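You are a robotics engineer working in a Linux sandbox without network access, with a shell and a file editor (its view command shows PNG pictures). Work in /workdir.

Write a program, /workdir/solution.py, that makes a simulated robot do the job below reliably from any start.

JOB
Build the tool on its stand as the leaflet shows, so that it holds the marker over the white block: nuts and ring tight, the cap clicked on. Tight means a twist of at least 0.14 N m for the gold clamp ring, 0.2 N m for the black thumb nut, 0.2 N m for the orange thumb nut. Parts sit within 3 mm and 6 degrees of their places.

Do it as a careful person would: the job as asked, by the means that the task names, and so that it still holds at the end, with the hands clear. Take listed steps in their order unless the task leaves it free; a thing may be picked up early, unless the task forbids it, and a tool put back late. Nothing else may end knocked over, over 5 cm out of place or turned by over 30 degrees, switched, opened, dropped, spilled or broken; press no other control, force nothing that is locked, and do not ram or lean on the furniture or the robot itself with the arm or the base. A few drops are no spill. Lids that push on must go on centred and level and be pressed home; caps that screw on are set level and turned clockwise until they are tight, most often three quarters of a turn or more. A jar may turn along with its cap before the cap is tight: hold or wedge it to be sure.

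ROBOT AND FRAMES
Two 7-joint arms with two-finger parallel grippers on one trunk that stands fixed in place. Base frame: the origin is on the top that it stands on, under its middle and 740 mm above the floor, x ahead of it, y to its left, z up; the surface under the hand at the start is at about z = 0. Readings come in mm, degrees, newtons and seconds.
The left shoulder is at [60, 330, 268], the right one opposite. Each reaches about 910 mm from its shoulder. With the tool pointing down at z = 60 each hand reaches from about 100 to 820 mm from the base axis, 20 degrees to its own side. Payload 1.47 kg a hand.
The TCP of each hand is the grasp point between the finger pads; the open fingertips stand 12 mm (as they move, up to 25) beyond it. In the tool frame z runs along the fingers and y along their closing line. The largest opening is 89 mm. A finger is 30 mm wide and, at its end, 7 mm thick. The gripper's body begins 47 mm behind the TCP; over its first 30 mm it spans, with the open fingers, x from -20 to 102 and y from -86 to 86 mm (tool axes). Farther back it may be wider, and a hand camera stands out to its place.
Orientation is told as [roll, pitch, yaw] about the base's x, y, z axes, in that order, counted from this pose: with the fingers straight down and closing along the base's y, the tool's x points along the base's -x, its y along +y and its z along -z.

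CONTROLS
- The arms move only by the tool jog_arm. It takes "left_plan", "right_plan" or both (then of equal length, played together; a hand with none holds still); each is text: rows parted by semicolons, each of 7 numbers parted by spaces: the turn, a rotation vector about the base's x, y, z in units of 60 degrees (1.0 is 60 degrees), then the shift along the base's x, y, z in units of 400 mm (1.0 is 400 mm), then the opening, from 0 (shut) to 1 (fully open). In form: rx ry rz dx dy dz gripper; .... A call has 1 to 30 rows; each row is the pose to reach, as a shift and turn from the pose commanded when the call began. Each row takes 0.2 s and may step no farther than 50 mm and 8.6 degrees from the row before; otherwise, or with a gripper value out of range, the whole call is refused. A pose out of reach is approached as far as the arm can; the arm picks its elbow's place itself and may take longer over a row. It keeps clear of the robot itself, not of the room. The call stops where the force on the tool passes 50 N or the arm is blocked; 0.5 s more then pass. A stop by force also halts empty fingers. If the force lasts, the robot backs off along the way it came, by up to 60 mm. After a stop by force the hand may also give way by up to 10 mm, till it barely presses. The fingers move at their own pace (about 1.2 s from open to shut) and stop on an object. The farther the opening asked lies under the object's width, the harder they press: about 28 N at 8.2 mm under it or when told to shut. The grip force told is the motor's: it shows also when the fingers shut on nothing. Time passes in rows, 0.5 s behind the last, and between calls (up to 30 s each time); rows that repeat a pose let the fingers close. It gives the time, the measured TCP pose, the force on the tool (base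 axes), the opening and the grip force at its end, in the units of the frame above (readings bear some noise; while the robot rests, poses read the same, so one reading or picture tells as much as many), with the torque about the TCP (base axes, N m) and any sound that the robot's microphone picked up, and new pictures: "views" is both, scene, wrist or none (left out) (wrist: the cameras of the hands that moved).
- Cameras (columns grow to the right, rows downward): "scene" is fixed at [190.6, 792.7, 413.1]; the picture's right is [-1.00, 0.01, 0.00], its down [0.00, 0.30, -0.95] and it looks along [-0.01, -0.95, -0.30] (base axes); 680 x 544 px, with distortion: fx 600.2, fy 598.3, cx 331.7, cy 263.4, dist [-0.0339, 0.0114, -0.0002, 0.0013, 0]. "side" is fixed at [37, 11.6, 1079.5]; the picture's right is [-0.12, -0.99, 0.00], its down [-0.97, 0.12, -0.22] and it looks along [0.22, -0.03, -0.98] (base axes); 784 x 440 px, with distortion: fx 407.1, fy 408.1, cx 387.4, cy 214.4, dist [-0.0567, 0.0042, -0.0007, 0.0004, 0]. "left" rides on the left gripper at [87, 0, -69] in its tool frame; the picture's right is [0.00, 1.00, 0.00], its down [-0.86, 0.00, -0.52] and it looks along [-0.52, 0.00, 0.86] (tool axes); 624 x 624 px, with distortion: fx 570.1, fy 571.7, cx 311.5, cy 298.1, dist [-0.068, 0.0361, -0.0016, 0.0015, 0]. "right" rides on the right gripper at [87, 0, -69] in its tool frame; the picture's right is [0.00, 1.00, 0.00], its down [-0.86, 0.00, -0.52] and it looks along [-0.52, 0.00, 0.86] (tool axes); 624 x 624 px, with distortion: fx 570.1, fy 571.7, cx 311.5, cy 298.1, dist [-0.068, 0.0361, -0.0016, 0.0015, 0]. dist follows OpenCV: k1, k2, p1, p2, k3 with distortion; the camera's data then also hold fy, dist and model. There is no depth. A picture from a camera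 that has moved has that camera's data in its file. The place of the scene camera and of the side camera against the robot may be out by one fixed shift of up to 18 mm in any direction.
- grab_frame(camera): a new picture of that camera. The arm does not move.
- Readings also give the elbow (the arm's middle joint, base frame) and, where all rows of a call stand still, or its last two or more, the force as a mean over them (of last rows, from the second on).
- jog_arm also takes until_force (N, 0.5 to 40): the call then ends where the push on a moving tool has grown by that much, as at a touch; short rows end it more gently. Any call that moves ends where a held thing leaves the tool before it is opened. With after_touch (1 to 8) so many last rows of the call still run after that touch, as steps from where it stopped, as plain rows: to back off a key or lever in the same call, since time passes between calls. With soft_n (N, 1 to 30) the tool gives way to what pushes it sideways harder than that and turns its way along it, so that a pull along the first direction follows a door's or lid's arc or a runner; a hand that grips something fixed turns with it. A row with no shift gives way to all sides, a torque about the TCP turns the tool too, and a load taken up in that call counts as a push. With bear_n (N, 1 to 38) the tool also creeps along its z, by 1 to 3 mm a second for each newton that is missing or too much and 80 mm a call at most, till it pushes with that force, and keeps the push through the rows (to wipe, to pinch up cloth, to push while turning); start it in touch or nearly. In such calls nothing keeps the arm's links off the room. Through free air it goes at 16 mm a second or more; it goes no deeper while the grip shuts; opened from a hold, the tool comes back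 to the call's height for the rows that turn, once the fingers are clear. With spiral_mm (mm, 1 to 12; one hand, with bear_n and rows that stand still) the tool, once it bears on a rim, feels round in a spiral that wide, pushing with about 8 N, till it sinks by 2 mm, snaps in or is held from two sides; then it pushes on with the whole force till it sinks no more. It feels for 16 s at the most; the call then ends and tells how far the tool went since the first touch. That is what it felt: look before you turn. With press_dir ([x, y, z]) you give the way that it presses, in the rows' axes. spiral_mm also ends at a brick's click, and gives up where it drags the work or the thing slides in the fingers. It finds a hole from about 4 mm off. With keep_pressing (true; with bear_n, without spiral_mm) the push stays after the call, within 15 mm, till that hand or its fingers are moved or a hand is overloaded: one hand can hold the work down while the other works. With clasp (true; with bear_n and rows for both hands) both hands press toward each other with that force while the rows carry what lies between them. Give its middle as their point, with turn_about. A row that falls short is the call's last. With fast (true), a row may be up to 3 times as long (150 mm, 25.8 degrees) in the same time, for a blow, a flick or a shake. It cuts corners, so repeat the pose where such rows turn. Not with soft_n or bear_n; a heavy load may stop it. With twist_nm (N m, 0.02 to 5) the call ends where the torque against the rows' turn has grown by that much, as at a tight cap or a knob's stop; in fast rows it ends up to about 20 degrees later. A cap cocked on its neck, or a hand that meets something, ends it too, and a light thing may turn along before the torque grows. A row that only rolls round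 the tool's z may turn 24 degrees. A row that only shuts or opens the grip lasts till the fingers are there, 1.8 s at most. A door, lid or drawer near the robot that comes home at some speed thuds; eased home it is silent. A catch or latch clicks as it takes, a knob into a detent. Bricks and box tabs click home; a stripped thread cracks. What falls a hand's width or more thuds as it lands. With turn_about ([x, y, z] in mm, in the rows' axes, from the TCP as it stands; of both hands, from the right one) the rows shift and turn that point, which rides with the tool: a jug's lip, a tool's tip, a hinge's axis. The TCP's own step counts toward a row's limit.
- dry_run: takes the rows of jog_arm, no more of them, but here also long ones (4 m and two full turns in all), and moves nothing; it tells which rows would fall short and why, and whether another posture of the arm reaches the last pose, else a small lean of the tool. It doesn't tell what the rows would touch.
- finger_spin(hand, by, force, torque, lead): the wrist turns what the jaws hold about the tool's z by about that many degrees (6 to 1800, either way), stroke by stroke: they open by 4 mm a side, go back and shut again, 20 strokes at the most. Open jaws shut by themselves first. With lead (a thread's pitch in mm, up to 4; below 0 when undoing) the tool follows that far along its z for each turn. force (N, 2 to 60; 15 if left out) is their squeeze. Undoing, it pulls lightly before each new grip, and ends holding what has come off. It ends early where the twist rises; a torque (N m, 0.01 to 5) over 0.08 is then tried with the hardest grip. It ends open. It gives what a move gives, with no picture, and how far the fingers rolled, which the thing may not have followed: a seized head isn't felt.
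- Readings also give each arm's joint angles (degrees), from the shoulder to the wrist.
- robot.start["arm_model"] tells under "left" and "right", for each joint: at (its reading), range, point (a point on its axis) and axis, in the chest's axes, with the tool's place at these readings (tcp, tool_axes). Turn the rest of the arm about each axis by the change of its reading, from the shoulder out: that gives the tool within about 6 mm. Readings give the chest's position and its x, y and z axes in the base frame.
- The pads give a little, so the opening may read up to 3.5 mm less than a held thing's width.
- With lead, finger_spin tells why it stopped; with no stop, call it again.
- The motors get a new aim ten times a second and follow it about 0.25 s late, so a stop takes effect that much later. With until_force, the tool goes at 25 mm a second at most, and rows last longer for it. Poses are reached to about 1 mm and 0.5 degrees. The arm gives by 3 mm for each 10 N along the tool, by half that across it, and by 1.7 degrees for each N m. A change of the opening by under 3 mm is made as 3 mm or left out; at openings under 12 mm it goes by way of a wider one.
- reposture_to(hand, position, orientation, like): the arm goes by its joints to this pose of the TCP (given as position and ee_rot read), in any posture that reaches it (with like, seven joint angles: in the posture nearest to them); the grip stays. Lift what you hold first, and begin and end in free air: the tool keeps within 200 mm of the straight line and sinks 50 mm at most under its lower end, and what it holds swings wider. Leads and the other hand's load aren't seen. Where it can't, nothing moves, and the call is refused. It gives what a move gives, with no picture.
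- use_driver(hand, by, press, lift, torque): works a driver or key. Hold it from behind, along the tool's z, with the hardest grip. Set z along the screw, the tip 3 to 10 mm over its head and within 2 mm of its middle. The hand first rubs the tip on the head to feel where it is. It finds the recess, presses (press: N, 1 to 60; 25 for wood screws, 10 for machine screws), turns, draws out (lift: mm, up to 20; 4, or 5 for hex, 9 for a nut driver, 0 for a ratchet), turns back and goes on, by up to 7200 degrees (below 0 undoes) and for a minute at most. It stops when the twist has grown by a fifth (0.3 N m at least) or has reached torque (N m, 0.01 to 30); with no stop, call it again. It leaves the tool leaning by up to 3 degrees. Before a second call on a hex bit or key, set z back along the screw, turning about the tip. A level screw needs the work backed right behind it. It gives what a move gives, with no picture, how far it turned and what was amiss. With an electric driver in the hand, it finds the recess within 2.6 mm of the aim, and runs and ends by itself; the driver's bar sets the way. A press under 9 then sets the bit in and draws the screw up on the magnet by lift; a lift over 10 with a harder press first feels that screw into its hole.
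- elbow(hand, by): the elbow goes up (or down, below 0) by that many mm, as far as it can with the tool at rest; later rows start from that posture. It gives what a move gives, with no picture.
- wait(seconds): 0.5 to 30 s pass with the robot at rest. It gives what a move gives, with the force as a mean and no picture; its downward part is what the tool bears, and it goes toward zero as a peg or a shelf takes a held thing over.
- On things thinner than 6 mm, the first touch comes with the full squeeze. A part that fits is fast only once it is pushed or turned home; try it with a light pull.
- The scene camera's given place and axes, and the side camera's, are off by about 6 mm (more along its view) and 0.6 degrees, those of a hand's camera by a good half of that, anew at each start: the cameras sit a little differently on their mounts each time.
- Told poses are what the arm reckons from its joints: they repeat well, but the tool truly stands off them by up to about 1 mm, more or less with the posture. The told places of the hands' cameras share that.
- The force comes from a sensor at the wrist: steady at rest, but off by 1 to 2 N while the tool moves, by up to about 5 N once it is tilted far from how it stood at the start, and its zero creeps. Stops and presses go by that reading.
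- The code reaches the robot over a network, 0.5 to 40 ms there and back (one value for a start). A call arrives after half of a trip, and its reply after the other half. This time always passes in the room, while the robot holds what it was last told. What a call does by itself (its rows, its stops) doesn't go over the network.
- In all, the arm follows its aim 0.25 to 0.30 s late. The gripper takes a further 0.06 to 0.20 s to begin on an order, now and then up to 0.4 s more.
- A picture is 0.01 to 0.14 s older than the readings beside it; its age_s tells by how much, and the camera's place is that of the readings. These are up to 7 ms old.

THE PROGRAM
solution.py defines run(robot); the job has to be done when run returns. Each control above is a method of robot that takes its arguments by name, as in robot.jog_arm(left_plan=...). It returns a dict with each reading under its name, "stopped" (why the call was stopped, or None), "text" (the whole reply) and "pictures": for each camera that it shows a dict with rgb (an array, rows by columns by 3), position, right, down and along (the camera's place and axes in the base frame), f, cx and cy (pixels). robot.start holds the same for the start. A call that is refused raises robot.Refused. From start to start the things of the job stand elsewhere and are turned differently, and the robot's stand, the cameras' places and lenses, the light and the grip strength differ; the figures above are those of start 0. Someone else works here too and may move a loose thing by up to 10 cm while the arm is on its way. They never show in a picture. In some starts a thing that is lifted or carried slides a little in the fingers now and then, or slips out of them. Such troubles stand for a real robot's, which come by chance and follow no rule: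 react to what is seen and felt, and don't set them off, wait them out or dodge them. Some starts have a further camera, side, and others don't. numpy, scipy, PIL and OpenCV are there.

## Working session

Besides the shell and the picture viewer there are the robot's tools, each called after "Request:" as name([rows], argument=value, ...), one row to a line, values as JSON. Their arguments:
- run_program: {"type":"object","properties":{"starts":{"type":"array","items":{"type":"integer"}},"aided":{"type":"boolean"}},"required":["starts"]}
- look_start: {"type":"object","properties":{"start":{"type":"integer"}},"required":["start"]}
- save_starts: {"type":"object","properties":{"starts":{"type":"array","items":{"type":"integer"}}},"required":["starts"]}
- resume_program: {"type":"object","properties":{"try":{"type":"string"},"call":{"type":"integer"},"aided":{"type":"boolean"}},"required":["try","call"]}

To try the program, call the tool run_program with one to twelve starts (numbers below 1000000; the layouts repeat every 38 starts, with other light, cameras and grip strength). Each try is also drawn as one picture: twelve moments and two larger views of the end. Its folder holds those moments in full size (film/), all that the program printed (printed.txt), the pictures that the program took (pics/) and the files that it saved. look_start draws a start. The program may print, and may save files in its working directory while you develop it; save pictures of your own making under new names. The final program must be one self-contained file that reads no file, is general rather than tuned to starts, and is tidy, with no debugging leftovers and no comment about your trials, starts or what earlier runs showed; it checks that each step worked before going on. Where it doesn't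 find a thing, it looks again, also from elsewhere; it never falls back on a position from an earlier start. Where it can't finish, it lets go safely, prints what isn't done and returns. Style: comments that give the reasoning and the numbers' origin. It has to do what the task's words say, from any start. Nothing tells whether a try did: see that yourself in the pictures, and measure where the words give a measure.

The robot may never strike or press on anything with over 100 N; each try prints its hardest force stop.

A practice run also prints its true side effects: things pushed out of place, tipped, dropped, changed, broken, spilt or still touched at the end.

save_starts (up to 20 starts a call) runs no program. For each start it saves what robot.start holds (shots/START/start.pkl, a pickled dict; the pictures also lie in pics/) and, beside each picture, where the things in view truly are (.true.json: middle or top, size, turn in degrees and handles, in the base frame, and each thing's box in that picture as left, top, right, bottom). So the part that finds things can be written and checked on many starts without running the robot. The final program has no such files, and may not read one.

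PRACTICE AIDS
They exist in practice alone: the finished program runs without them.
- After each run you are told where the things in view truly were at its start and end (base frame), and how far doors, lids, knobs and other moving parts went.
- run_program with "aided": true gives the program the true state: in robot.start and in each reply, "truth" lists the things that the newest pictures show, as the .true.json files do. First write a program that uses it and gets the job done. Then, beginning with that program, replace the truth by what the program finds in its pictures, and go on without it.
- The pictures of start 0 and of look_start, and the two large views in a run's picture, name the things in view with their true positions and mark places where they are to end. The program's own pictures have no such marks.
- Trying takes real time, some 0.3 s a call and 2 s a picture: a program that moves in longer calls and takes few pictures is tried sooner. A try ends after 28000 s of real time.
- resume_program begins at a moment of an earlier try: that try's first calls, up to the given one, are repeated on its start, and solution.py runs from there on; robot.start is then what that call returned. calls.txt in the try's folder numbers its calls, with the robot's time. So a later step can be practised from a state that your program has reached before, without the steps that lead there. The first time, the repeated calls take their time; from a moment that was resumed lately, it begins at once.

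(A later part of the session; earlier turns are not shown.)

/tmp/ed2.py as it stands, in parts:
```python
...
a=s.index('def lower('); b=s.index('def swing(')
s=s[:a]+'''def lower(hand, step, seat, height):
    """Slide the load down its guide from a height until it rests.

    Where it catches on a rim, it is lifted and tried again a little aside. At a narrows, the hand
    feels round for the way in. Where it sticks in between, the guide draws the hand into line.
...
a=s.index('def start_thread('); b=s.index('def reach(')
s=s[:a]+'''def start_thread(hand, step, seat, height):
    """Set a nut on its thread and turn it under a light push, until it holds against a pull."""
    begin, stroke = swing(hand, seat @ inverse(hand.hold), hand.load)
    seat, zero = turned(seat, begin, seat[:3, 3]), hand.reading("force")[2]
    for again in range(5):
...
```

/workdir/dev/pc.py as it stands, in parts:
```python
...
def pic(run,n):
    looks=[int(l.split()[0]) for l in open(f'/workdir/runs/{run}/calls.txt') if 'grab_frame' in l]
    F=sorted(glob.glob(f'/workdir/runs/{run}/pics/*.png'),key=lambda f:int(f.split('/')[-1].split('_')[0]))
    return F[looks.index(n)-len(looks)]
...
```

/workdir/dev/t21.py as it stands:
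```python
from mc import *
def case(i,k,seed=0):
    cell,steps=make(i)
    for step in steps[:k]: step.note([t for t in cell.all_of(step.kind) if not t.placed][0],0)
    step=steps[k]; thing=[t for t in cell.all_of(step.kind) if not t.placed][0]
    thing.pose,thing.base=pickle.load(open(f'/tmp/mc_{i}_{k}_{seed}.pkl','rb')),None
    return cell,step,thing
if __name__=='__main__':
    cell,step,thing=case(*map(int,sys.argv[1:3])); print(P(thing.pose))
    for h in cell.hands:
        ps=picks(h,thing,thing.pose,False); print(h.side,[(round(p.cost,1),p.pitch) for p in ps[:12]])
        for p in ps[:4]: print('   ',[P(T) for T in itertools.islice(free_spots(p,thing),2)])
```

View /workdir/runs/053_start103/film.png

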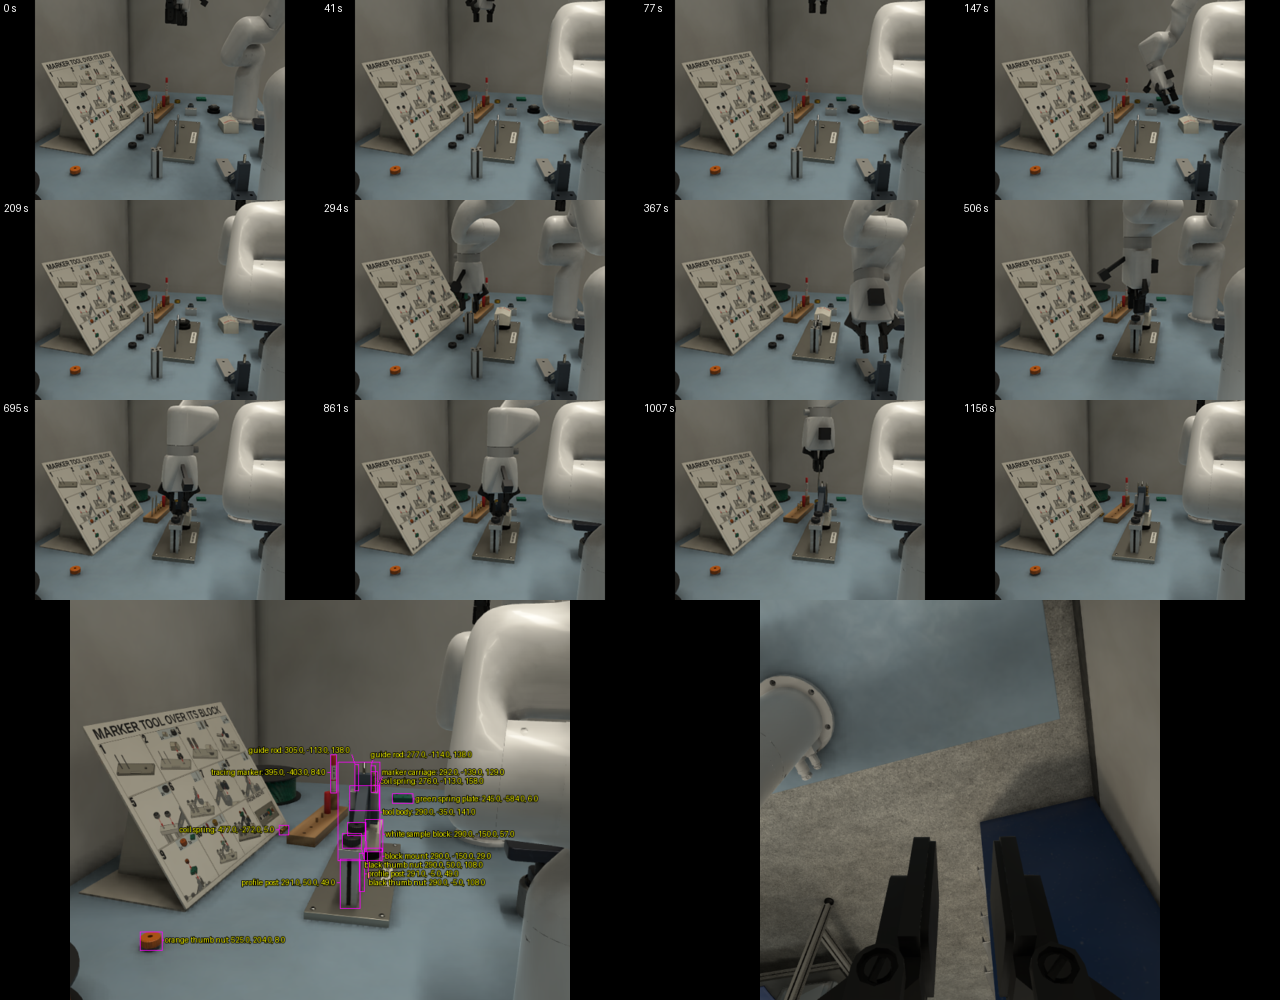

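```bash
cd /workdir && cp solution.py /workdir/runs/solution_053.py; tail -45 runs/053_start103/calls.txt | cut -c1-150; cat dev/pc.py; sed -n 140,300p src/g_plan.py
```

```text
569 1042.6 s jog_arm
570 1044.7 s reposture_to
571 1044.7 s grab_frame
572 1046.0 s jog_arm
573 1052.2 s jog_arm
574 1053.3 s jog_arm
575 1055.2 s jog_arm
576 1055.3 s grab_frame
577 1058.0 s jog_arm
578 1061.2 s reposture_to
579 1061.2 s grab_frame
580 1062.6 s jog_arm
581 1064.3 s jog_arm
582 1065.9 s jog_arm
583 1067.6 s jog_arm
584 1069.1 s reposture_to
585 1071.6 s jog_arm
586 1072.5 s reposture_to
587 1072.5 s grab_frame
588 1077.0 s reposture_to
589 1077.0 s grab_frame
590 1079.6 s reposture_to
591 1079.6 s grab_frame
592 1084.3 s reposture_to
593 1084.3 s grab_frame
594 1088.8 s reposture_to
595 1088.8 s grab_frame
596 1091.2 s reposture_to
597 1091.2 s grab_frame
598 1097.5 s jog_arm
599 1100.1 s reposture_to
600 1100.1 s grab_frame
601 1101.5 s jog_arm
602 1103.2 s jog_arm
603 1104.5 s jog_arm
604 1106.2 s jog_arm
605 1111.7 s reposture_to
606 1111.8 s grab_frame
607 1113.0 s jog_arm
608 1116.7 s jog_arm
609 1118.0 s jog_arm
610 1119.8 s jog_arm
611 1119.8 s grab_frame
612 1152.6 s reposture_to
613 1155.5 s reposture_to
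"""pc.py run call...: pictures of a plain run by call number"""
import sys,glob,cv2,json,numpy as np
def pic(run,n):
    looks=[int(l.split()[0]) for l in open(f'/workdir/runs/{run}/calls.txt') if 'grab_frame' in l]
    F=sorted(glob.glob(f'/workdir/runs/{run}/pics/*.png'),key=lambda f:int(f.split('/')[-1].split('_')[0]))
    return F[looks.index(n)-len(looks)]
if __name__=='__main__':
    ims=[]
    for a in sys.argv[1:]:
        if '_' in a: run=a; continue
        f=pic(run,int(a)); p=json.load(open(f[:-4]+'.json')); C=np.array([[0,-0.85514,-0.5184],[1,0,0],[0,-0.5184,0.85514]])
        R=np.c_[p['right'],p['down'],p['along']]@C.T; print(run,a,f.split('/')[-1],(np.array(p['position'])-R@[87,0,-69]).round(1),round(np.degrees(np.arctan2(-R[1,0],-R[0,0]))))
        im=cv2.imread(f)[290:624,150:484]; im=cv2.resize(im,(400,400),interpolation=cv2.INTER_CUBIC); im=(255*(im/255.)**.7).astype(np.uint8); im=cv2.rotate(im,cv2.ROTATE_180); cv2.putText(im,run[-2:]+' '+a,(5,25),0,.8,(0,255,255),2); ims.append(im)
    ims+=[ims[0]*0]*(-len(ims)%4)
    cv2.imwrite('/workdir/view/a.png',np.vstack([np.hstack(ims[k:k+4]) for k in range(0,len(ims),4)]))
        _, askew, upward = pick.hold[:3, :3] @ start[2, :3]
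        if upward < STEEP and abs(askew) < 0.6:
            cost = pick.cost + 8 * (1 + max(upward, pick.hold[2, :3] @ pick.halfway[2, :3]))
            groups[pick.hold[:3, :3].round(3).tobytes()].append(pick._replace(cost=cost, start=start))
    return groups.values()


def crowding(gap):
    """The cost of passing this close to something; 3 mm is what the errors of sight and arm may take."""
    return np.inf if gap < 1.5 else 4 * (1 - min(gap, 20) / 20) ** 2 + 6 * (gap < 3)


def room_cost(around, shape, start, hold, opening):
    """The cost of the tight places when the tool comes in along its z to a part, and leaves with it."""
    T, boxes = start @ inverse(hold), hand_boxes(opening)
    if (lowest(boxes[:2], T) < around.floor + 0.5 or lowest(boxes[4:], T) < around.floor + 4
            or box_gap(swept(boxes, APPROACH), inverse(hold), shape.skin) < 2):
        return np.inf
    gap = around.gap(swept(boxes, APPROACH), T)
    # A part that stands free and leaves at a slant must also clear its neighbours on the way up.
    for distance in (80, 50, 25)[:3 if gap >= 1.5 and T[2, 2] > -0.99 and around.gap(shape.bounds, start) > 5 else 1]:
        gap = min(gap, around.gap(shape.bounds, backed(T, distance) @ hold))
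    return crowding(gap)


def way_in(around, T, opening):
    """The cost and the posture for coming in to a tool pose along its z."""
    return around.posture([backed(T, APPROACH), T], opening)


def picks(hand, thing, start, seating, fineness=15):
    """The best pick of each group that this hand can make, cheapest first; their slants are so many degrees apart.

    For seating the part at once, a screw must be held along its axis, and the camera must stay high enough
    to see the place. What stands in the rack has to be drawn out along its axis.
    """
    kind = thing.kind
    if tilt_of(start) < 25 and (seating or start is thing.pose and thing.base):
        groups = plain_grips(kind, start, GRIPS[kind], [0])
    elif tilt_of(start) < 25:
        groups = plain_grips(kind, start, GRIPS[kind] + SPARE_GRIPS.get(kind, []), np.arange(-45, 46, fineness).clip(-40))
    elif seating:
        groups = pinches(kind, start, range(-15, 91, 15)) if kind in LONG else []
    else:
        groups = pinches(kind, start, range(-165, 195, fineness)) if kind in WAISTS else turning_grips(kind, start)
    around = Surroundings(hand, [thing], later=True, floor=floor_under(thing.shape, start))
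    found, strains = [], {}
    for group in groups:
        best = Pick(np.inf, None, None, None, None)
        for pick, (spare, penalty) in itertools.product(sorted(group, key=lambda pick: pick.cost), ((16, 0), (9, 1), (5, 3))):
            T = pick.start @ inverse(pick.hold)
            way, cost = T[:3, :3].round(3).tobytes(), pick.cost + penalty + hand.distrust(T)
            if cost + strains.get(way, 0) < best.cost and pick.width + spare < FULL_OPENING:
                cost += room_cost(around, thing.shape, pick.start, pick.hold, pick.width + spare)
                if cost < best.cost and way not in strains:
                    strains[way] = way_in(around, T, pick.width + spare)[0]
                if cost + strains.get(way, 0) < best.cost:
                    best = pick._replace(cost=cost + strains[way], hand=hand, opening=pick.width + spare)
        found += [best] * bool(best.hand)
    return sorted(found, key=lambda pick: pick.cost)


def best_seat(around, step, hold, opening):
    """The cheapest of the step's yaws for a part held like this, as (cost, yaw, posture above the place)."""
    options, boxes = [(np.inf, None, None)], hand_boxes(opening)
    for yaw in step.yaws:
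        seat = step.seat(yaw)
        T = shifted(seat, z=step.fall) @ inverse(hold)
        stops = [T] + [turned(T, swing, seat[:3, 3]) for swing in ((30, -30) if step.torque else ())]
        gap = min(lowest(boxes, T), *(around.gap(boxes, P) for P in stops + [shifted(T, z=step.entry / 2)]))
        # A place is known closely, so less room will do. The leaflet has the cap's clip at yaw 0.
        cost = crowding(gap + 2) / 2 + around.hand.distrust(T) + (step.kind == "cap") * abs(wrap(yaw)) / 90
        if gap > 1 and cost < min(option[0] for option in options):
            strain, joints = around.posture([shifted(T, z=step.entry + VIEW_GAP)] + stops, opening)
            options.append((cost + strain, yaw, joints))
    return min(options, key=lambda option: option[0])


def rests_of(kind, pick):
    """The attitudes in which a part is put down. Upright is best; a disc rights itself from 15 degrees."""
    if kind in BROAD and pick.halfway is not None:
        return [pick.halfway]
    tilts = [0] * (kind not in ("rod", "marker")) + [-15, 15] * (kind in DISCS) + [-90, 90] * (kind in WAISTS)
    return [pose(pitch=tilt) for tilt in tilts]


def free_spots(pick, thing, attitudes):
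    """Poses on the table in which this pick can leave the part."""
    hand, shape, kind = pick.hand, thing.shape, thing.kind
    around = Surroundings(hand, [thing], later=True)
    x0, y0 = hand.cell.stand.pose[:2, 3]
    spots = np.array([(x, y) for x in np.arange(180, x0 + 240, 20) for y in y0 + np.arange(-420, 421, 20)])
    room = cKDTree(around.points[around.points[:, 2] < 220, :2]).query(spots)[0] - min(shape.radius, 50)
    # Best is a spot with room round it, near the stand, and about 420 mm from this shoulder.
    cost = room.clip(max=90) / -25 + norm(spots - (x0, y0)) / 300 + np.abs(norm(spots - hand.arm.shoulder[:2]) - 420) / 150
    chosen = []
    for spot in spots[room > 10][np.argsort(cost[room > 10])]:
        if len(chosen) < 8 and all(norm(spot - other) > 70 for other in chosen):
            chosen.append(spot)
    for attitude in attitudes:
        rest, tilt = centred(shape, attitude, np.zeros(3)), round(tilt_of(attitude))
        rest = shifted(rest, z=-carry(rest, shape.skin)[:, 2].min())
        fall = max(1 - lowest(hand_boxes(pick.opening)[:2], rest @ inverse(pick.hold)), 0)
        if rest[2, :3] @ pick.hold[2, :3] > STEEP or fall > (13 if kind in DISCS else 6 if tilt else 1):
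            continue
        for spot in chosen:
            options = []
            for T in (pose(*spot, 0, yaw) @ rest for yaw in range(0, 360, 30)):
                cost = room_cost(around, shape, shifted(T, z=fall), pick.hold, pick.opening) + crowding(around.gap(shape.bounds, T) - 7)
                options.append((cost + way_in(around, T @ inverse(pick.hold), pick.opening)[0] if cost < EASY else cost, T))
            easiest = sorted(options, key=lambda option: option[0])[:1 if kind in ROUND and not tilt else 3]
            yield from (T for cost, T in easiest if cost < EASY)


def come_to_rest(shape, T):
    """The pose of a part that is let go on the table a little off the upright."""
    return centred(shape, pose(yaw=yaw_of(T)), np.r_[carry(T, shape.middle)[:2], shape.middle[2]]) if 1 < tilt_of(T) < 35 else T


def plan(cell, step, starts, relays=2):
    """The best way to begin a step with one of the (thing, pose) starts, as (cost, thing, pick, spot).

    With a spot, the part is first moved there: away from its neighbours, to the other hand, or to turn it over.
    """
    best = np.inf, None, None, None
    for (thing, start), hand in itertools.product(starts, cell.hands):
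        around = Surroundings(hand, [thing], later=True)
        for pick in picks(hand, thing, start, seating=True):
            cost = pick.cost + abs(pick.pitch) / 60
            if cost < best[0]:
                cost += best_seat(around, step, pick.hold, pick.width + RELEASE)[0]
                best = min(best, (cost, thing, pick, None), key=lambda option: option[0])
    if best[0] < EASY or not relays:
        return best
    for fineness in (15, 5)[:relays]:       # a tight spot may leave room for just one slant
        options = sorted(((thing, pick) for (thing, start), hand in itertools.product(starts, cell.hands)
                          for pick in picks(hand, thing, start, False, fineness)), key=lambda option: option[1].cost)
        if options or best[2]:
            break
    for further in range(relays):
        tried = []
        for thing, pick in options[:24]:
            hopeful = pick.cost + RELAY * (further + 1) < best[0] and pick.cost < TURN * (further + 1)
            for spot in free_spots(pick, thing, rests_of(step.kind, pick)) if hopeful else ():
                rest = come_to_rest(thing.shape, spot)
                if not any(alike(rest, other, 15, 10) for other in tried):
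                    tried.append(rest)
                    onward = plan(cell, step, [(thing, rest)], further)[0]
                    best = min(best, (pick.cost + RELAY + onward, thing, pick, spot), key=lambda option: option[0])
                    # The longer the search has gone on, the less choosy it is.
                    if best[0] < pick.cost + (RELAY + 3) * (further + 1) + len(tried) / 3:
                        return best
    if best[2] is None and relays > 1:      # it is first brought into the open, or turned part of the way
        return next(((np.inf, thing, pick, spot) for thing, pick in options if pick.halfway is not None
                     for spot in free_spots(pick, thing, [pick.halfway])), best)
    return best
```

```bash
cd /workdir && python - <<'EOF'
import sys; sys.path.insert(0,'dev')
from pc import pic
import cv2,numpy as np
ims=[]
for n in (587,589,591,593,595,597):
    im=cv2.imread(pic('053_start103',n)); im=cv2.resize(im,(480,480)); im=(255*(im/255.)**.75).astype(np.uint8); cv2.putText(im,str(n),(5,25),0,.8,(0,255,255),2); ims.append(im)
cv2.imwrite('view/a.png',np.vstack([np.hstack(ims[:3]),np.hstack(ims[3:])]))
EOF
cat dev/fake.py | head -60; sed -n '/^def easel_shape/,/^def /p;/^def rack_shape/,/^def /p' src/b_shapes.py; head -40 dev/drops.py
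```

```text
"""a kinematic stand-in for the robot, for planning checks"""
import sys,io; sys.path.insert(0,'/workdir/dev')
from lib import *
class Refused(Exception): pass
class Fake:
    Refused=Refused
    def __init__(s,i):
        s.start=pickle.load(open(f'/workdir/shots/{i%38}/start.pkl','rb')); s.r=dict(s.start)
        s.arm={h:Arm(s.start['arm_model'][h],pose(*s.start['chest position'])) for h in('left','right')}; s.n=0
    def setq(s,h,q,T):
        s.r=dict(s.r); s.r[h+'_joint angles']=list(q); s.r[h+'_position']=list(T[:3,3]); s.r[h+'_ee_rot']=list(Rotation.from_matrix((T@DOWN)[:3,:3]).as_euler('xyz',degrees=True)); s.r['stopped']=None; s.n+=1
        return s.r
    def reposture_to(s,hand,position,orientation,like): return s.setq(hand,like,pose(*position,*orientation[::-1])@DOWN)
    def jog_arm(s,**k):
        h='left' if 'left_plan' in k else 'right'; row=np.array(k[h+'_plan'].split(';')[-1].split(),float)
        T=pose(*s.r[h+'_position'],*s.r[h+'_ee_rot'][::-1])@DOWN; T=twisted(T,np.r_[row[3:6]*400,np.radians(row[:3]*60)],T[:3,3])
        Q=s.arm[h].postures(T); q=Q[norm(Q-s.r[h+'_joint angles']).argmin()]; s.setq(h,q,T); s.r[h+'_grip_width']=row[6]*88.8; return s.r
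    def dry_run(s,**k): return {'stopped':None}
    def grab_frame(s,camera): return {'pictures':s.start['pictures']}
def load_state(run,name):
    st=pickle.load(open(f'/workdir/runs/{run}/state_{name}.pkl','rb')); r=Fake(int(run.split('start')[1]))
    class Loader(pickle.Unpickler):
        def persistent_load(self,p): return m.__dict__[p[1]] if p[0]=='c' else SHAPES[p[1]] if p[0]=='s' else r
    cell,saved=Loader(io.BytesIO(st['blob'])).load(); r.r.update(cell.readings)
    for h in cell.hands: r.arm[h.side]=h.arm
    steps=leaflet(cell.stand)
    for s,d in zip(steps,saved): s.__dict__.update(d)
    return cell,steps
def P(T): return None if T is None else '[%.1f %.1f %.1f y%.1f t%.1f]' % (*T[:3, 3], yaw_of(T), tilt_of(T))
np.set_printoptions(precision=2,suppress=True,linewidth=200)
def rack_shape():
    s = Shape(2.5)
    s.box(-115, 115, -29.9, 29.9, 0, 20, foot=0)
    s.cylinder(90, 0, 13.9, 20, 60)                                  # the marker's cup
    for x in (-95, -55):
        s.circle(x, 0, 20, 3.3, 0)                                   # the rods' holes
    for x in (-20, 15, 50):
        s.cylinder(x, 0, 2.5, 20, 28, top=0, foot=0, side=0)         # the pegs
    return s


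def easel_shape():
def easel_shape():
    """The leaflet, 428 mm wide, leans back at 60 degrees on a foot 190 mm deep."""
    s = Shape(4)
    sheet = np.array([(0, -214, 3), (0, 214, 3), (150, 214, 265), (150, -214, 265)], float)
    s.loop(sheet)
    s.corners.append(np.r_[sheet, sheet + (0, 0, 5), rectangle(0, 190, -214, 214, 0)])
    return s


COLUMNS = ((60, -330), (60, 330))


def trunk_shape():
from lib import *
from mont import mont
def drop(name):
    s,k=name.split('.'); run=f'023_start{s}'; d=pickle.load(open(f'/workdir/runs/{run}/drops.pkl','rb'))[int(k)]
    h=FakeHand(); h.mount=d['mount']; d['views']=[told_view(picture(run,n,''),h) for n in d['looks']]
    return d
def crop(v,c,r,size=200):
    p,depth=v.project(np.array([c],float)); p=p[0]; half=r*v.focal[0]/depth[0]; z=size/(2*half)
    im=(255*(v.rgb[:,:,::-1]/255.)**.8).astype(np.uint8)
    return cv2.rotate(cv2.warpAffine(im,np.array([[z,0,-z*(p[0]-half)],[0,z,-z*(p[1]-half)]]),(size,size),flags=cv2.INTER_CUBIC),cv2.ROTATE_180)
if __name__=='__main__':
    ims=[];lab=[]
    for n in sys.argv[1:]:
        d=drop(n); r=max(d['true']['size'])*.6+12
        for v in d['views'][-2:]: ims.append(crop(v,d['true']['centre'],r)); lab.append(n+' t%d'%d['true']['tilt'])
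    mont(ims,'/workdir/view/a.png',8,1,lab)
```

View /workdir/view/a.png

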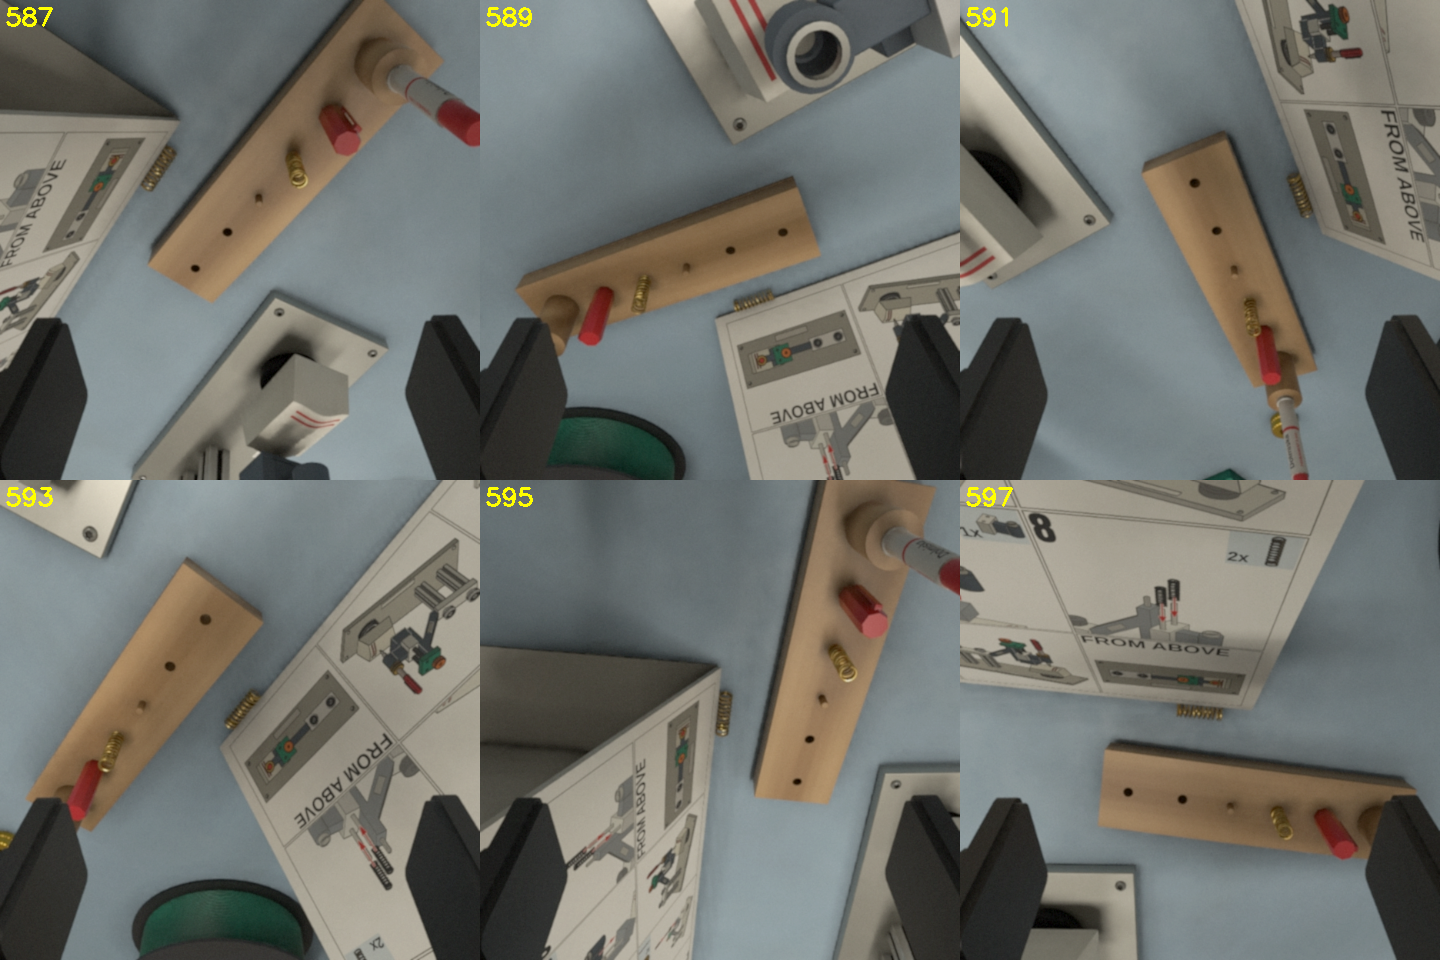

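```bash
cd /workdir && cat dev/lib.py | head -50; ls dev/*.pkl; cat dev/layouts.py | head -30; sed -n 1,60p dev/mc2.py
```

```text
"""loads the src parts as one module namespace"""
import glob,sys,types,pickle,os,json
m=types.ModuleType('sol')
for f in sorted(glob.glob('/workdir/src/[a-y]_*.py')): exec(compile(open(f).read(),f,'exec'),m.__dict__)
globals().update({k:v for k,v in m.__dict__.items() if not k.startswith('__')})
class FakeHand:
    def __init__(s,e=np.zeros(6)):
        s.at=None; s.mount=np.eye(4); s.mount[:3,3]=e[:3]; s.mount[:3,:3]=Rotation.from_rotvec(e[3:],degrees=True).as_matrix()
    def reading(s,name): return s.at
def told_view(p,h,opening=88.8,at=None):
    class H:
        side=getattr(h,'side','')
        def reading(s,n): return np.array(p['position'])-np.c_[p['right'],p['down'],p['along']]@CAMERA[:3,:3].T@CAMERA[:3,3] if at is None else at
    v=View(p,H(),opening); v.hand=h; return v
def look_of(run,n):
    side,mount,opening,*at=pickle.load(open(f'/workdir/runs/{run}/fits.pkl','rb'))[2][n]
    h=FakeHand(); h.mount=mount; h.side=side; return told_view(picture(run,n,side),h,opening,*at)
def overlay(view,items,zoom=None,size=620,gamma=.7,rot=True):
    im=(255*(view.rgb[:,:,::-1]/255.)**gamma).astype(np.uint8); P=[]
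    for it in items:
        sh,T=it[:2]; sh=SHAPES[sh] if isinstance(sh,str) else sh
        s=Sight(view,sh,T); P.append(view.project(carry(T,s.points))[0])
    A=np.concatenate(P) if P else np.zeros((0,2))
    if zoom and len(A): lo=A.min(0)-zoom; hi=A.max(0)+zoom
    else: lo=np.zeros(2); hi=view.size
    z=size/max(hi-lo); im=cv2.warpAffine(im,np.array([[z,0,-z*lo[0]],[0,z,-z*lo[1]]]),(size,size),flags=cv2.INTER_CUBIC)
    for k,p in enumerate(P):
        for u in (p-lo)*z: cv2.circle(im,(int(u[0]*16),int(u[1]*16)),12,[(0,0,255),(0,255,0),(255,0,255),(0,255,255)][k%4],-1,cv2.LINE_AA,4)
    return cv2.rotate(im,cv2.ROTATE_180) if rot else im
NAMES={'block mount':'mount','white sample block':'block','profile post':'post','tool body':'body','marker carriage':'carriage','green spring plate':'plate','black thumb nut':'black nut','orange thumb nut':'orange nut','gold clamp ring':'ring','guide rod':'rod','coil spring':'spring','tracing marker':'marker','red pen cap':'cap'}
def truth(i):
    T={}
    for c in ['side','scene','left','right']:
        for t in json.load(open(f'/workdir/shots/{i%38}/pics/000_{c}.true.json'))['things']:
            T[(t['name'],tuple(t['centre']))]=(NAMES[t['name']],np.array(t['centre']),t['yaw'])
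    return list(T.values())
def picture(run,n,side):
    looks=pickle.load(open(f'/workdir/runs/{run}/fits.pkl','rb'))[1]
    f=sorted(glob.glob(f'/workdir/runs/{run}/pics/*.json'),key=lambda f:int(os.path.basename(f).split('_')[0]))[looks.index(n)-len(looks)][:-5]
    p=json.load(open(f+'.json')); p['rgb']=cv2.imread(f+'.png')[:,:,::-1].copy(); return p
def view_of(run,f):
    v=look_of(run,f['n']); v.hand.mount=f['mount']; return v
dev/layouts.pkl
"""approximate layouts of all 38 starts from the truth and the side camera -> dev/layouts.pkl"""
import glob,types,pickle,json,sys
sys.path.insert(0,'/workdir/dev')
import lib
from lib import *
src=open('/workdir/src/c_vision.py').read().replace('depth < 750','depth < 1750')
exec(src,m.__dict__)
class Side(m.View):
    def __init__(s,p):
        s.rgb=np.asarray(p['rgb']); s.cam=np.eye(4); s.cam[:3,:3]=Rotation.from_matrix(np.c_[p['right'],p['down'],p['along']]).as_matrix(); s.cam[:3,3]=p['position']
        s.focal=np.array([p['f'],p.get('fy',p['f'])]); s.centre=np.array([p['cx'],p['cy']]); s.dist=np.array(p['dist']); s.size=np.array(s.rgb.shape[1::-1])
        s.open_mask=np.ones(s.rgb.shape[:2],np.uint8)
    camera=property(lambda s:s.cam)
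    def behind_fingers(s,p): return np.zeros(len(p),bool)
out={}
for i in range(38):
    st=pickle.load(open(f'/workdir/shots/{i}/start.pkl','rb')); v=Side(st['pictures']['side']); T=truth(i)
    rods=[c for k,c,y in T if k=='rod']; mk=[c for k,c,y in T if k=='marker'][0]
    far=max(rods,key=lambda c:norm(c-mk)); d=(mk-far)[:2]; yaw=np.degrees(np.arctan2(d[1],d[0])); rack=pose(*mk[:2],0,yaw)@pose(-90)
    offs=[]
    for k,c,y in T+[('rack',rack[:3,3],yaw)]:
        if k in('rack','block','body','mount'):
            r=m.search(v,k,c[:2],25)
            if r and r[0][0]>.5: offs.append((carry(r[0][1],SHAPES[k].middle)-c)[:2])
    off=np.median(offs,0) if offs else np.zeros(2)
    v2=Side(st['pictures']['scene']); hands=[told_view(st['pictures'][h],FakeHand()) for h in('left','right')]
    opts=[]
    for x in (240,290):
        for y in range(-314,340,50):
            S=pose(x,y,0,-90); th=Thing('stand',S)
"""mc2.py file kinds: replan the failed cases"""
from t21 import *
import re
from multiprocessing import Pool
def one(l):
    g=re.match(r'D (\d+) (\d+) ([a-z ]+) (\[.*\]) (.*)',l); t=time.time()
    cell,step,thing=case(int(g[1]),int(g[2]),int(os.environ.get('SEED',0)))
    return f'D {g[1]} {g[2]} {g[3]} {g[4]} '+' '.join(chain(cell,step,thing)[0])
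todo=[l for l in open(sys.argv[1]) if ('NONE' in l or 'LOOP' in l) and re.match(r'D \d+ \d+ ([a-z ]+) ',l)[1] in sys.argv[2].split(',')][:int(os.environ.get('N',999))]
for r in Pool(2).imap(one,todo): print(r,flush=True)
```

```bash
cd /workdir && cat dev/mc.py; cat dev/t21.py; ls -lt /tmp/*.txt /tmp/mc* 2>/dev/null | head
```

```text
"""mc.py mode layouts...: offline planning over layouts; mode n = nominal, d = with drops"""
from fake import *
import time
L=pickle.load(open('/workdir/dev/layouts.pkl','rb'))
def make(i):
    cell=Cell(Fake(i)); d=L[i]; S=d['stand']
    cell.things+=[Thing('stand',S),Thing('easel',d['easel']),Thing('rack',d['rack']),Thing('walls',pose(*S[:2,3]))]+[Thing('corner',pose(*(S[:2,3]+c))) for c in CORNERS]
    rack=cell.all_of('rack')[0]
    cell.things+=[Thing(k,rack.pose@pose(x,0,z),rack) for k,x,z in IN_RACK]
    cell.things+=[Thing(k,pose(*c[:2],0,y)) for k,c,y in d['truth'] if k in ON_BENCH]
    if not cell.all_of('orange nut'): cell.things.append(Thing('orange nut',shifted(cell.all_of('ring')[0].pose,0,60)))
    return cell,leaflet(cell.stand)
def dropped(cell,thing,rng):
    kind,shape=thing.kind,thing.shape
    pts=np.concatenate([carry(t.pose,t.shape.skin) for t in cell.known(without=[thing])]); tree=cKDTree(pts[:,:2])
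    while True:
        c=thing.middle[:2]+rng.normal(size=2)*(70 if kind in DISCS else 30 if kind in LONG else 15); yaw=rng.uniform(0,360)
        if not cell.on_bench(np.array([[*c,0]]))[0]: continue
        if kind in LONG:
            r=GRIPS[kind][0].width/2; half=shape.middle[2]; s=np.linspace(-half,half,41); d=pose(yaw=yaw)[:2,0]
            h=np.array([pts[k,2].max(initial=0) for k in tree.query_ball_point(c+s[:,None]*d,max(r,2.5))])
            if h.max()>32: continue
            z,slope=max((h[a]+(h[b]-h[a])*(0-s[a])/(s[b]-s[a]),(h[b]-h[a])/(s[b]-s[a])) for a in range(20) for b in range(21,41))
            if abs(slope)>.7: continue
            return centred(shape,pose(yaw=yaw,pitch=90-np.degrees(np.arctan(slope))),np.r_[c,z+r])
        T=pose(yaw=yaw,pitch=rng.choice([0,0,0,90,180]) if kind in DISCS else 0)
        T=centred(shape,T,np.r_[c,0]); T=shifted(T,z=-carry(T,shape.skin)[:,2].min())
        h=np.array([pts[k,2].max(initial=0) for k in tree.query_ball_point(carry(T,shape.skin[::3])[:,:2],4)])
        if h.max()<1: return T
        if h.max()-h.min()<1 and h.max()<21: return shifted(T,z=h.max())
def chain(cell,step,only=None):
    out=[]
    for _ in range(4):
        t0=time.time(); cost,thing,pick,spot=plan(cell,step,[(t,t.pose) for t in cell.all_of(step.kind) if not t.placed and (only is None or t is only)])
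        if pick is None: return out+['NONE(%.0fs)'%(time.time()-t0)],None,None
        out.append('%s%.1f'%(pick.hand.side[0],cost)+('/%d'%pick.pitch if pick.pitch else '')+('(%.0fs)'%(time.time()-t0) if time.time()-t0>8 else ''))
        if spot is None: return out,thing,pick
        thing.pose,thing.base=come_to_rest(thing.shape,spot),None
    return out+['LOOP'],None,None
def stroke_of(cell,step,holds,opening):
    opts=[(*best_seat(Surroundings(h,[step.thing],later=True),step,hold,opening),h,hold) for h in cell.hands for hold in holds]
    c,yaw,q,h,hold=min(opts,key=lambda o:o[0])
    if yaw is None: return 'NOROOM'
    if not step.torque: return '%.1f'%c
    T=step.thing.pose@pose(yaw=yaw)@inverse(hold); Q=h.arm.postures(T); cell.robot.setq(h.side,Q[norm(Q-q).argmin()],T); cell.readings=cell.robot.r
    keep=m.Surroundings.__init__.__defaults__; m.Surroundings.__init__.__defaults__=((),True,0.0)
    try: return '%s%.1f:%d'%(h.side[0],c,swing(h,T,step.thing)[1])
    except Trouble: return 'NOSWING'
    finally: m.Surroundings.__init__.__defaults__=keep
if __name__=='__main__':
  mode=sys.argv[1]
  for i in map(int,sys.argv[2:]):
    cell,steps=make(i); rng=np.random.default_rng(i+int(os.environ.get('SEED',0))); line=[]
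    for k,step in enumerate(steps):
        if mode=='d':
            thing=[t for t in cell.all_of(step.kind) if not t.placed][0]; keep=thing.pose,thing.base
            thing.pose=T=dropped(cell,thing,rng); thing.base=None
            out,th,pick=chain(cell,step,thing); thing.pose,thing.base=keep
            print('D',i,k,step.kind,P(T),' '.join(out),flush=True)
            if th is None or float(out[0][1:].split('/')[0].split('(')[0])>14: pickle.dump(T,open(f'/tmp/mc_{i}_{k}_{os.environ.get("SEED",0)}.pkl','wb'))
        else:
            out,thing,pick=chain(cell,step)
            thing=thing or [t for t in cell.all_of(step.kind) if not t.placed][0]
        step.note(thing,0)
        if mode=='n':
            if step.torque: out.append('T'+stroke_of(cell,step,[hold_of(GRIPS[step.kind][0],0)],GRIPS[step.kind][0].width+RELEASE))
            if step.presses: out.append('P'+stroke_of(cell,step,[inverse(tool_pose((0,0,thing.shape.edges[:,2].max()+fingertip(0)),0))],0))
            pass
            line.append(step.kind[:3]+' '+','.join(out))
    if mode=='n': print('N',i,' | '.join(line),flush=True)
from mc import *
def case(i,k,seed=0):
    cell,steps=make(i)
    for step in steps[:k]: step.note([t for t in cell.all_of(step.kind) if not t.placed][0],0)
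    step=steps[k]; thing=[t for t in cell.all_of(step.kind) if not t.placed][0]
    thing.pose,thing.base=pickle.load(open(f'/tmp/mc_{i}_{k}_{seed}.pkl','rb')),None
    return cell,step,thing
if __name__=='__main__':
    cell,step,thing=case(*map(int,sys.argv[1:3])); print(P(thing.pose))
    for h in cell.hands:
        ps=picks(h,thing,thing.pose,False); print(h.side,[(round(p.cost,1),p.pitch) for p in ps[:12]])
        for p in ps[:4]: print('   ',[P(T) for T in itertools.islice(free_spots(p,thing),2)])
-rw-r--r-- 1 agent agent  2471 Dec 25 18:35 /tmp/t43b.txt
-rw-r--r-- 1 agent agent  1550 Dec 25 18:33 /tmp/t43a.txt
-rw-r--r-- 1 agent agent 10322 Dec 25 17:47 /tmp/mc_n2.txt
-rw-r--r-- 1 agent agent 10322 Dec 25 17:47 /tmp/mc_n2.txt
-rw-r--r-- 1 agent agent 10251 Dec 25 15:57 /tmp/mc_n.txt
-rw-r--r-- 1 agent agent 10251 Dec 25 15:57 /tmp/mc_n.txt
-rw-r--r-- 1 agent agent 18101 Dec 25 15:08 /tmp/mc_d100a.txt
-rw-r--r-- 1 agent agent 18101 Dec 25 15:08 /tmp/mc_d100a.txt
-rw-r--r-- 1 agent agent   278 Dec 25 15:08 /tmp/mc_36_10_100.pkl
-rw-r--r-- 1 agent agent   278 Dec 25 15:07 /tmp/mc_34_11_100.pkl
```

```bash
cd /workdir && sed -n '/^def spring_shape/,/^def /p;/^def rod_shape/,/^def /p;/^def cap_shape/,/^def /p;/^def marker_shape/,/^def /p' src/b_shapes.py; sed -n '/^SHAPES/,/^def hand_boxes/p' src/b_shapes.py; grep -h "found\|FOUND" runs/0[2-5]*/printed.txt | grep -i "spring\|rod\|marker\|cap" | grep "t9\|t8" | sort | uniq | head -50
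```

```text
def rod_shape():
    s = Shape()
    s.cylinder(0, 0, 3, 2, 93, top=0, foot=0)
    for z in (0.5, 94.5):
        s.circle(0, 0, z, 2, 0.3)
    return s


def spring_shape():
def spring_shape():
    s = Shape()
    s.cylinder(0, 0, 5.2, 0, 34, top=0.5, foot=0.5)
    return s


def marker_shape():
def marker_shape():
    """From the tip up: nib, cone, barrel with its collar, and the red end that takes the cap."""
    s = Shape()
    s.cylinder(0, 0, 2.3, 0, 7, top=0.3, foot=0.3)
    s.cylinder(0, 0, 3.3, 7, 15, top=0, foot=0)
    s.cylinder(0, 0, 5.2, 15, 37, top=0, foot=0.5)
    for z, r in ((26, 5.2), (30, 5.2), (63.5, 6), (65, 6)):          # red bands
        s.circle(0, 0, z, r)
    s.cylinder(0, 0, 6.55, 37, 40, top=0.5, foot=0.5)
    s.cylinder(0, 0, 6, 40, 97, top=0.3, foot=0)
    s.cylinder(0, 0, 5.1, 97.3, 120.5, top=0, foot=1)
    s.circle(0, 0, 121.4, 4.7)
    return s


def cap_shape():
def cap_shape():
    s = Shape()
    s.cylinder(0, 0, 7.3, 0, 47.5, top=0, foot=1)
    s.circle(0, 0, 0, 5.4, 1.5)                                      # its mouth
    s.circle(0, 0, 49, 6.4)
    return s


SHAPES = {"stand": stand_shape(), "rack": rack_shape(), "easel": easel_shape(), "corner": corner_shape(),
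          "trunk": trunk_shape(), "walls": walls_shape(), "mount": mount_shape(),
          "block": block_shape(), "post": post_shape(), "body": body_shape(), "black nut": nut_shape(),
          "orange nut": nut_shape(), "ring": ring_shape(), "carriage": carriage_shape(),
          "plate": plate_shape(), "rod": rod_shape(), "spring": spring_shape(), "marker": marker_shape(),
          "cap": cap_shape()}

FULL_OPENING = 88.8


def fingertip(opening):
SHAPES = {"stand": stand_shape(), "rack": rack_shape(), "easel": easel_shape(), "corner": corner_shape(),
          "trunk": trunk_shape(), "walls": walls_shape(), "mount": mount_shape(),
          "block": block_shape(), "post": post_shape(), "body": body_shape(), "black nut": nut_shape(),
          "orange nut": nut_shape(), "ring": ring_shape(), "carriage": carriage_shape(),
          "plate": plate_shape(), "rod": rod_shape(), "spring": spring_shape(), "marker": marker_shape(),
          "cap": cap_shape()}

FULL_OPENING = 88.8


def fingertip(opening):
    """How far the tips stand beyond the TCP: each finger swings on a 55 mm link."""
    return np.sqrt(55 ** 2 - (opening / 2 - 9) ** 2) - 30


def open_fingers_shape():
    """The outline of the fully open fingers against the table, in the tool frame."""
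    s = Shape(0.6)
    for y in (-1, 1):
        s.line((-15.55, 44.9 * y, -12), (-15.55, 44.9 * y, 9))       # the pad's far edge
        s.line((-12, 44.9 * y, 11.95), (12, 44.9 * y, 11.95))        # the pad's end
        s.line((15, 46.4 * y, 11.03), (15, 50.4 * y, 11.03), 3)      # the finger's end
        s.line((15, 52.06 * y, 6), (15, 52.06 * y, 11))              # its outer edge
    s.middle = np.zeros(3)
    return s


OPEN_FINGERS = open_fingers_shape()


def hand_boxes(opening):
#403 found rod [431.1 143.3 3.0 y-124.5 t90.0]
#500 found rod [215.9 106.6 15.0 y-9.8 t90.0]
#527 found rod [384.6 -110.8 23.0 y134.4 t90.0]
#596 found rod [498.4 -118.1 15.0 y142.9 t90.0]
#611 found rod [330.6 -213.3 3.0 y140.2 t90.0]
#615 found rod [502.9 -112.3 1.3 y150.9 t81.0]
```

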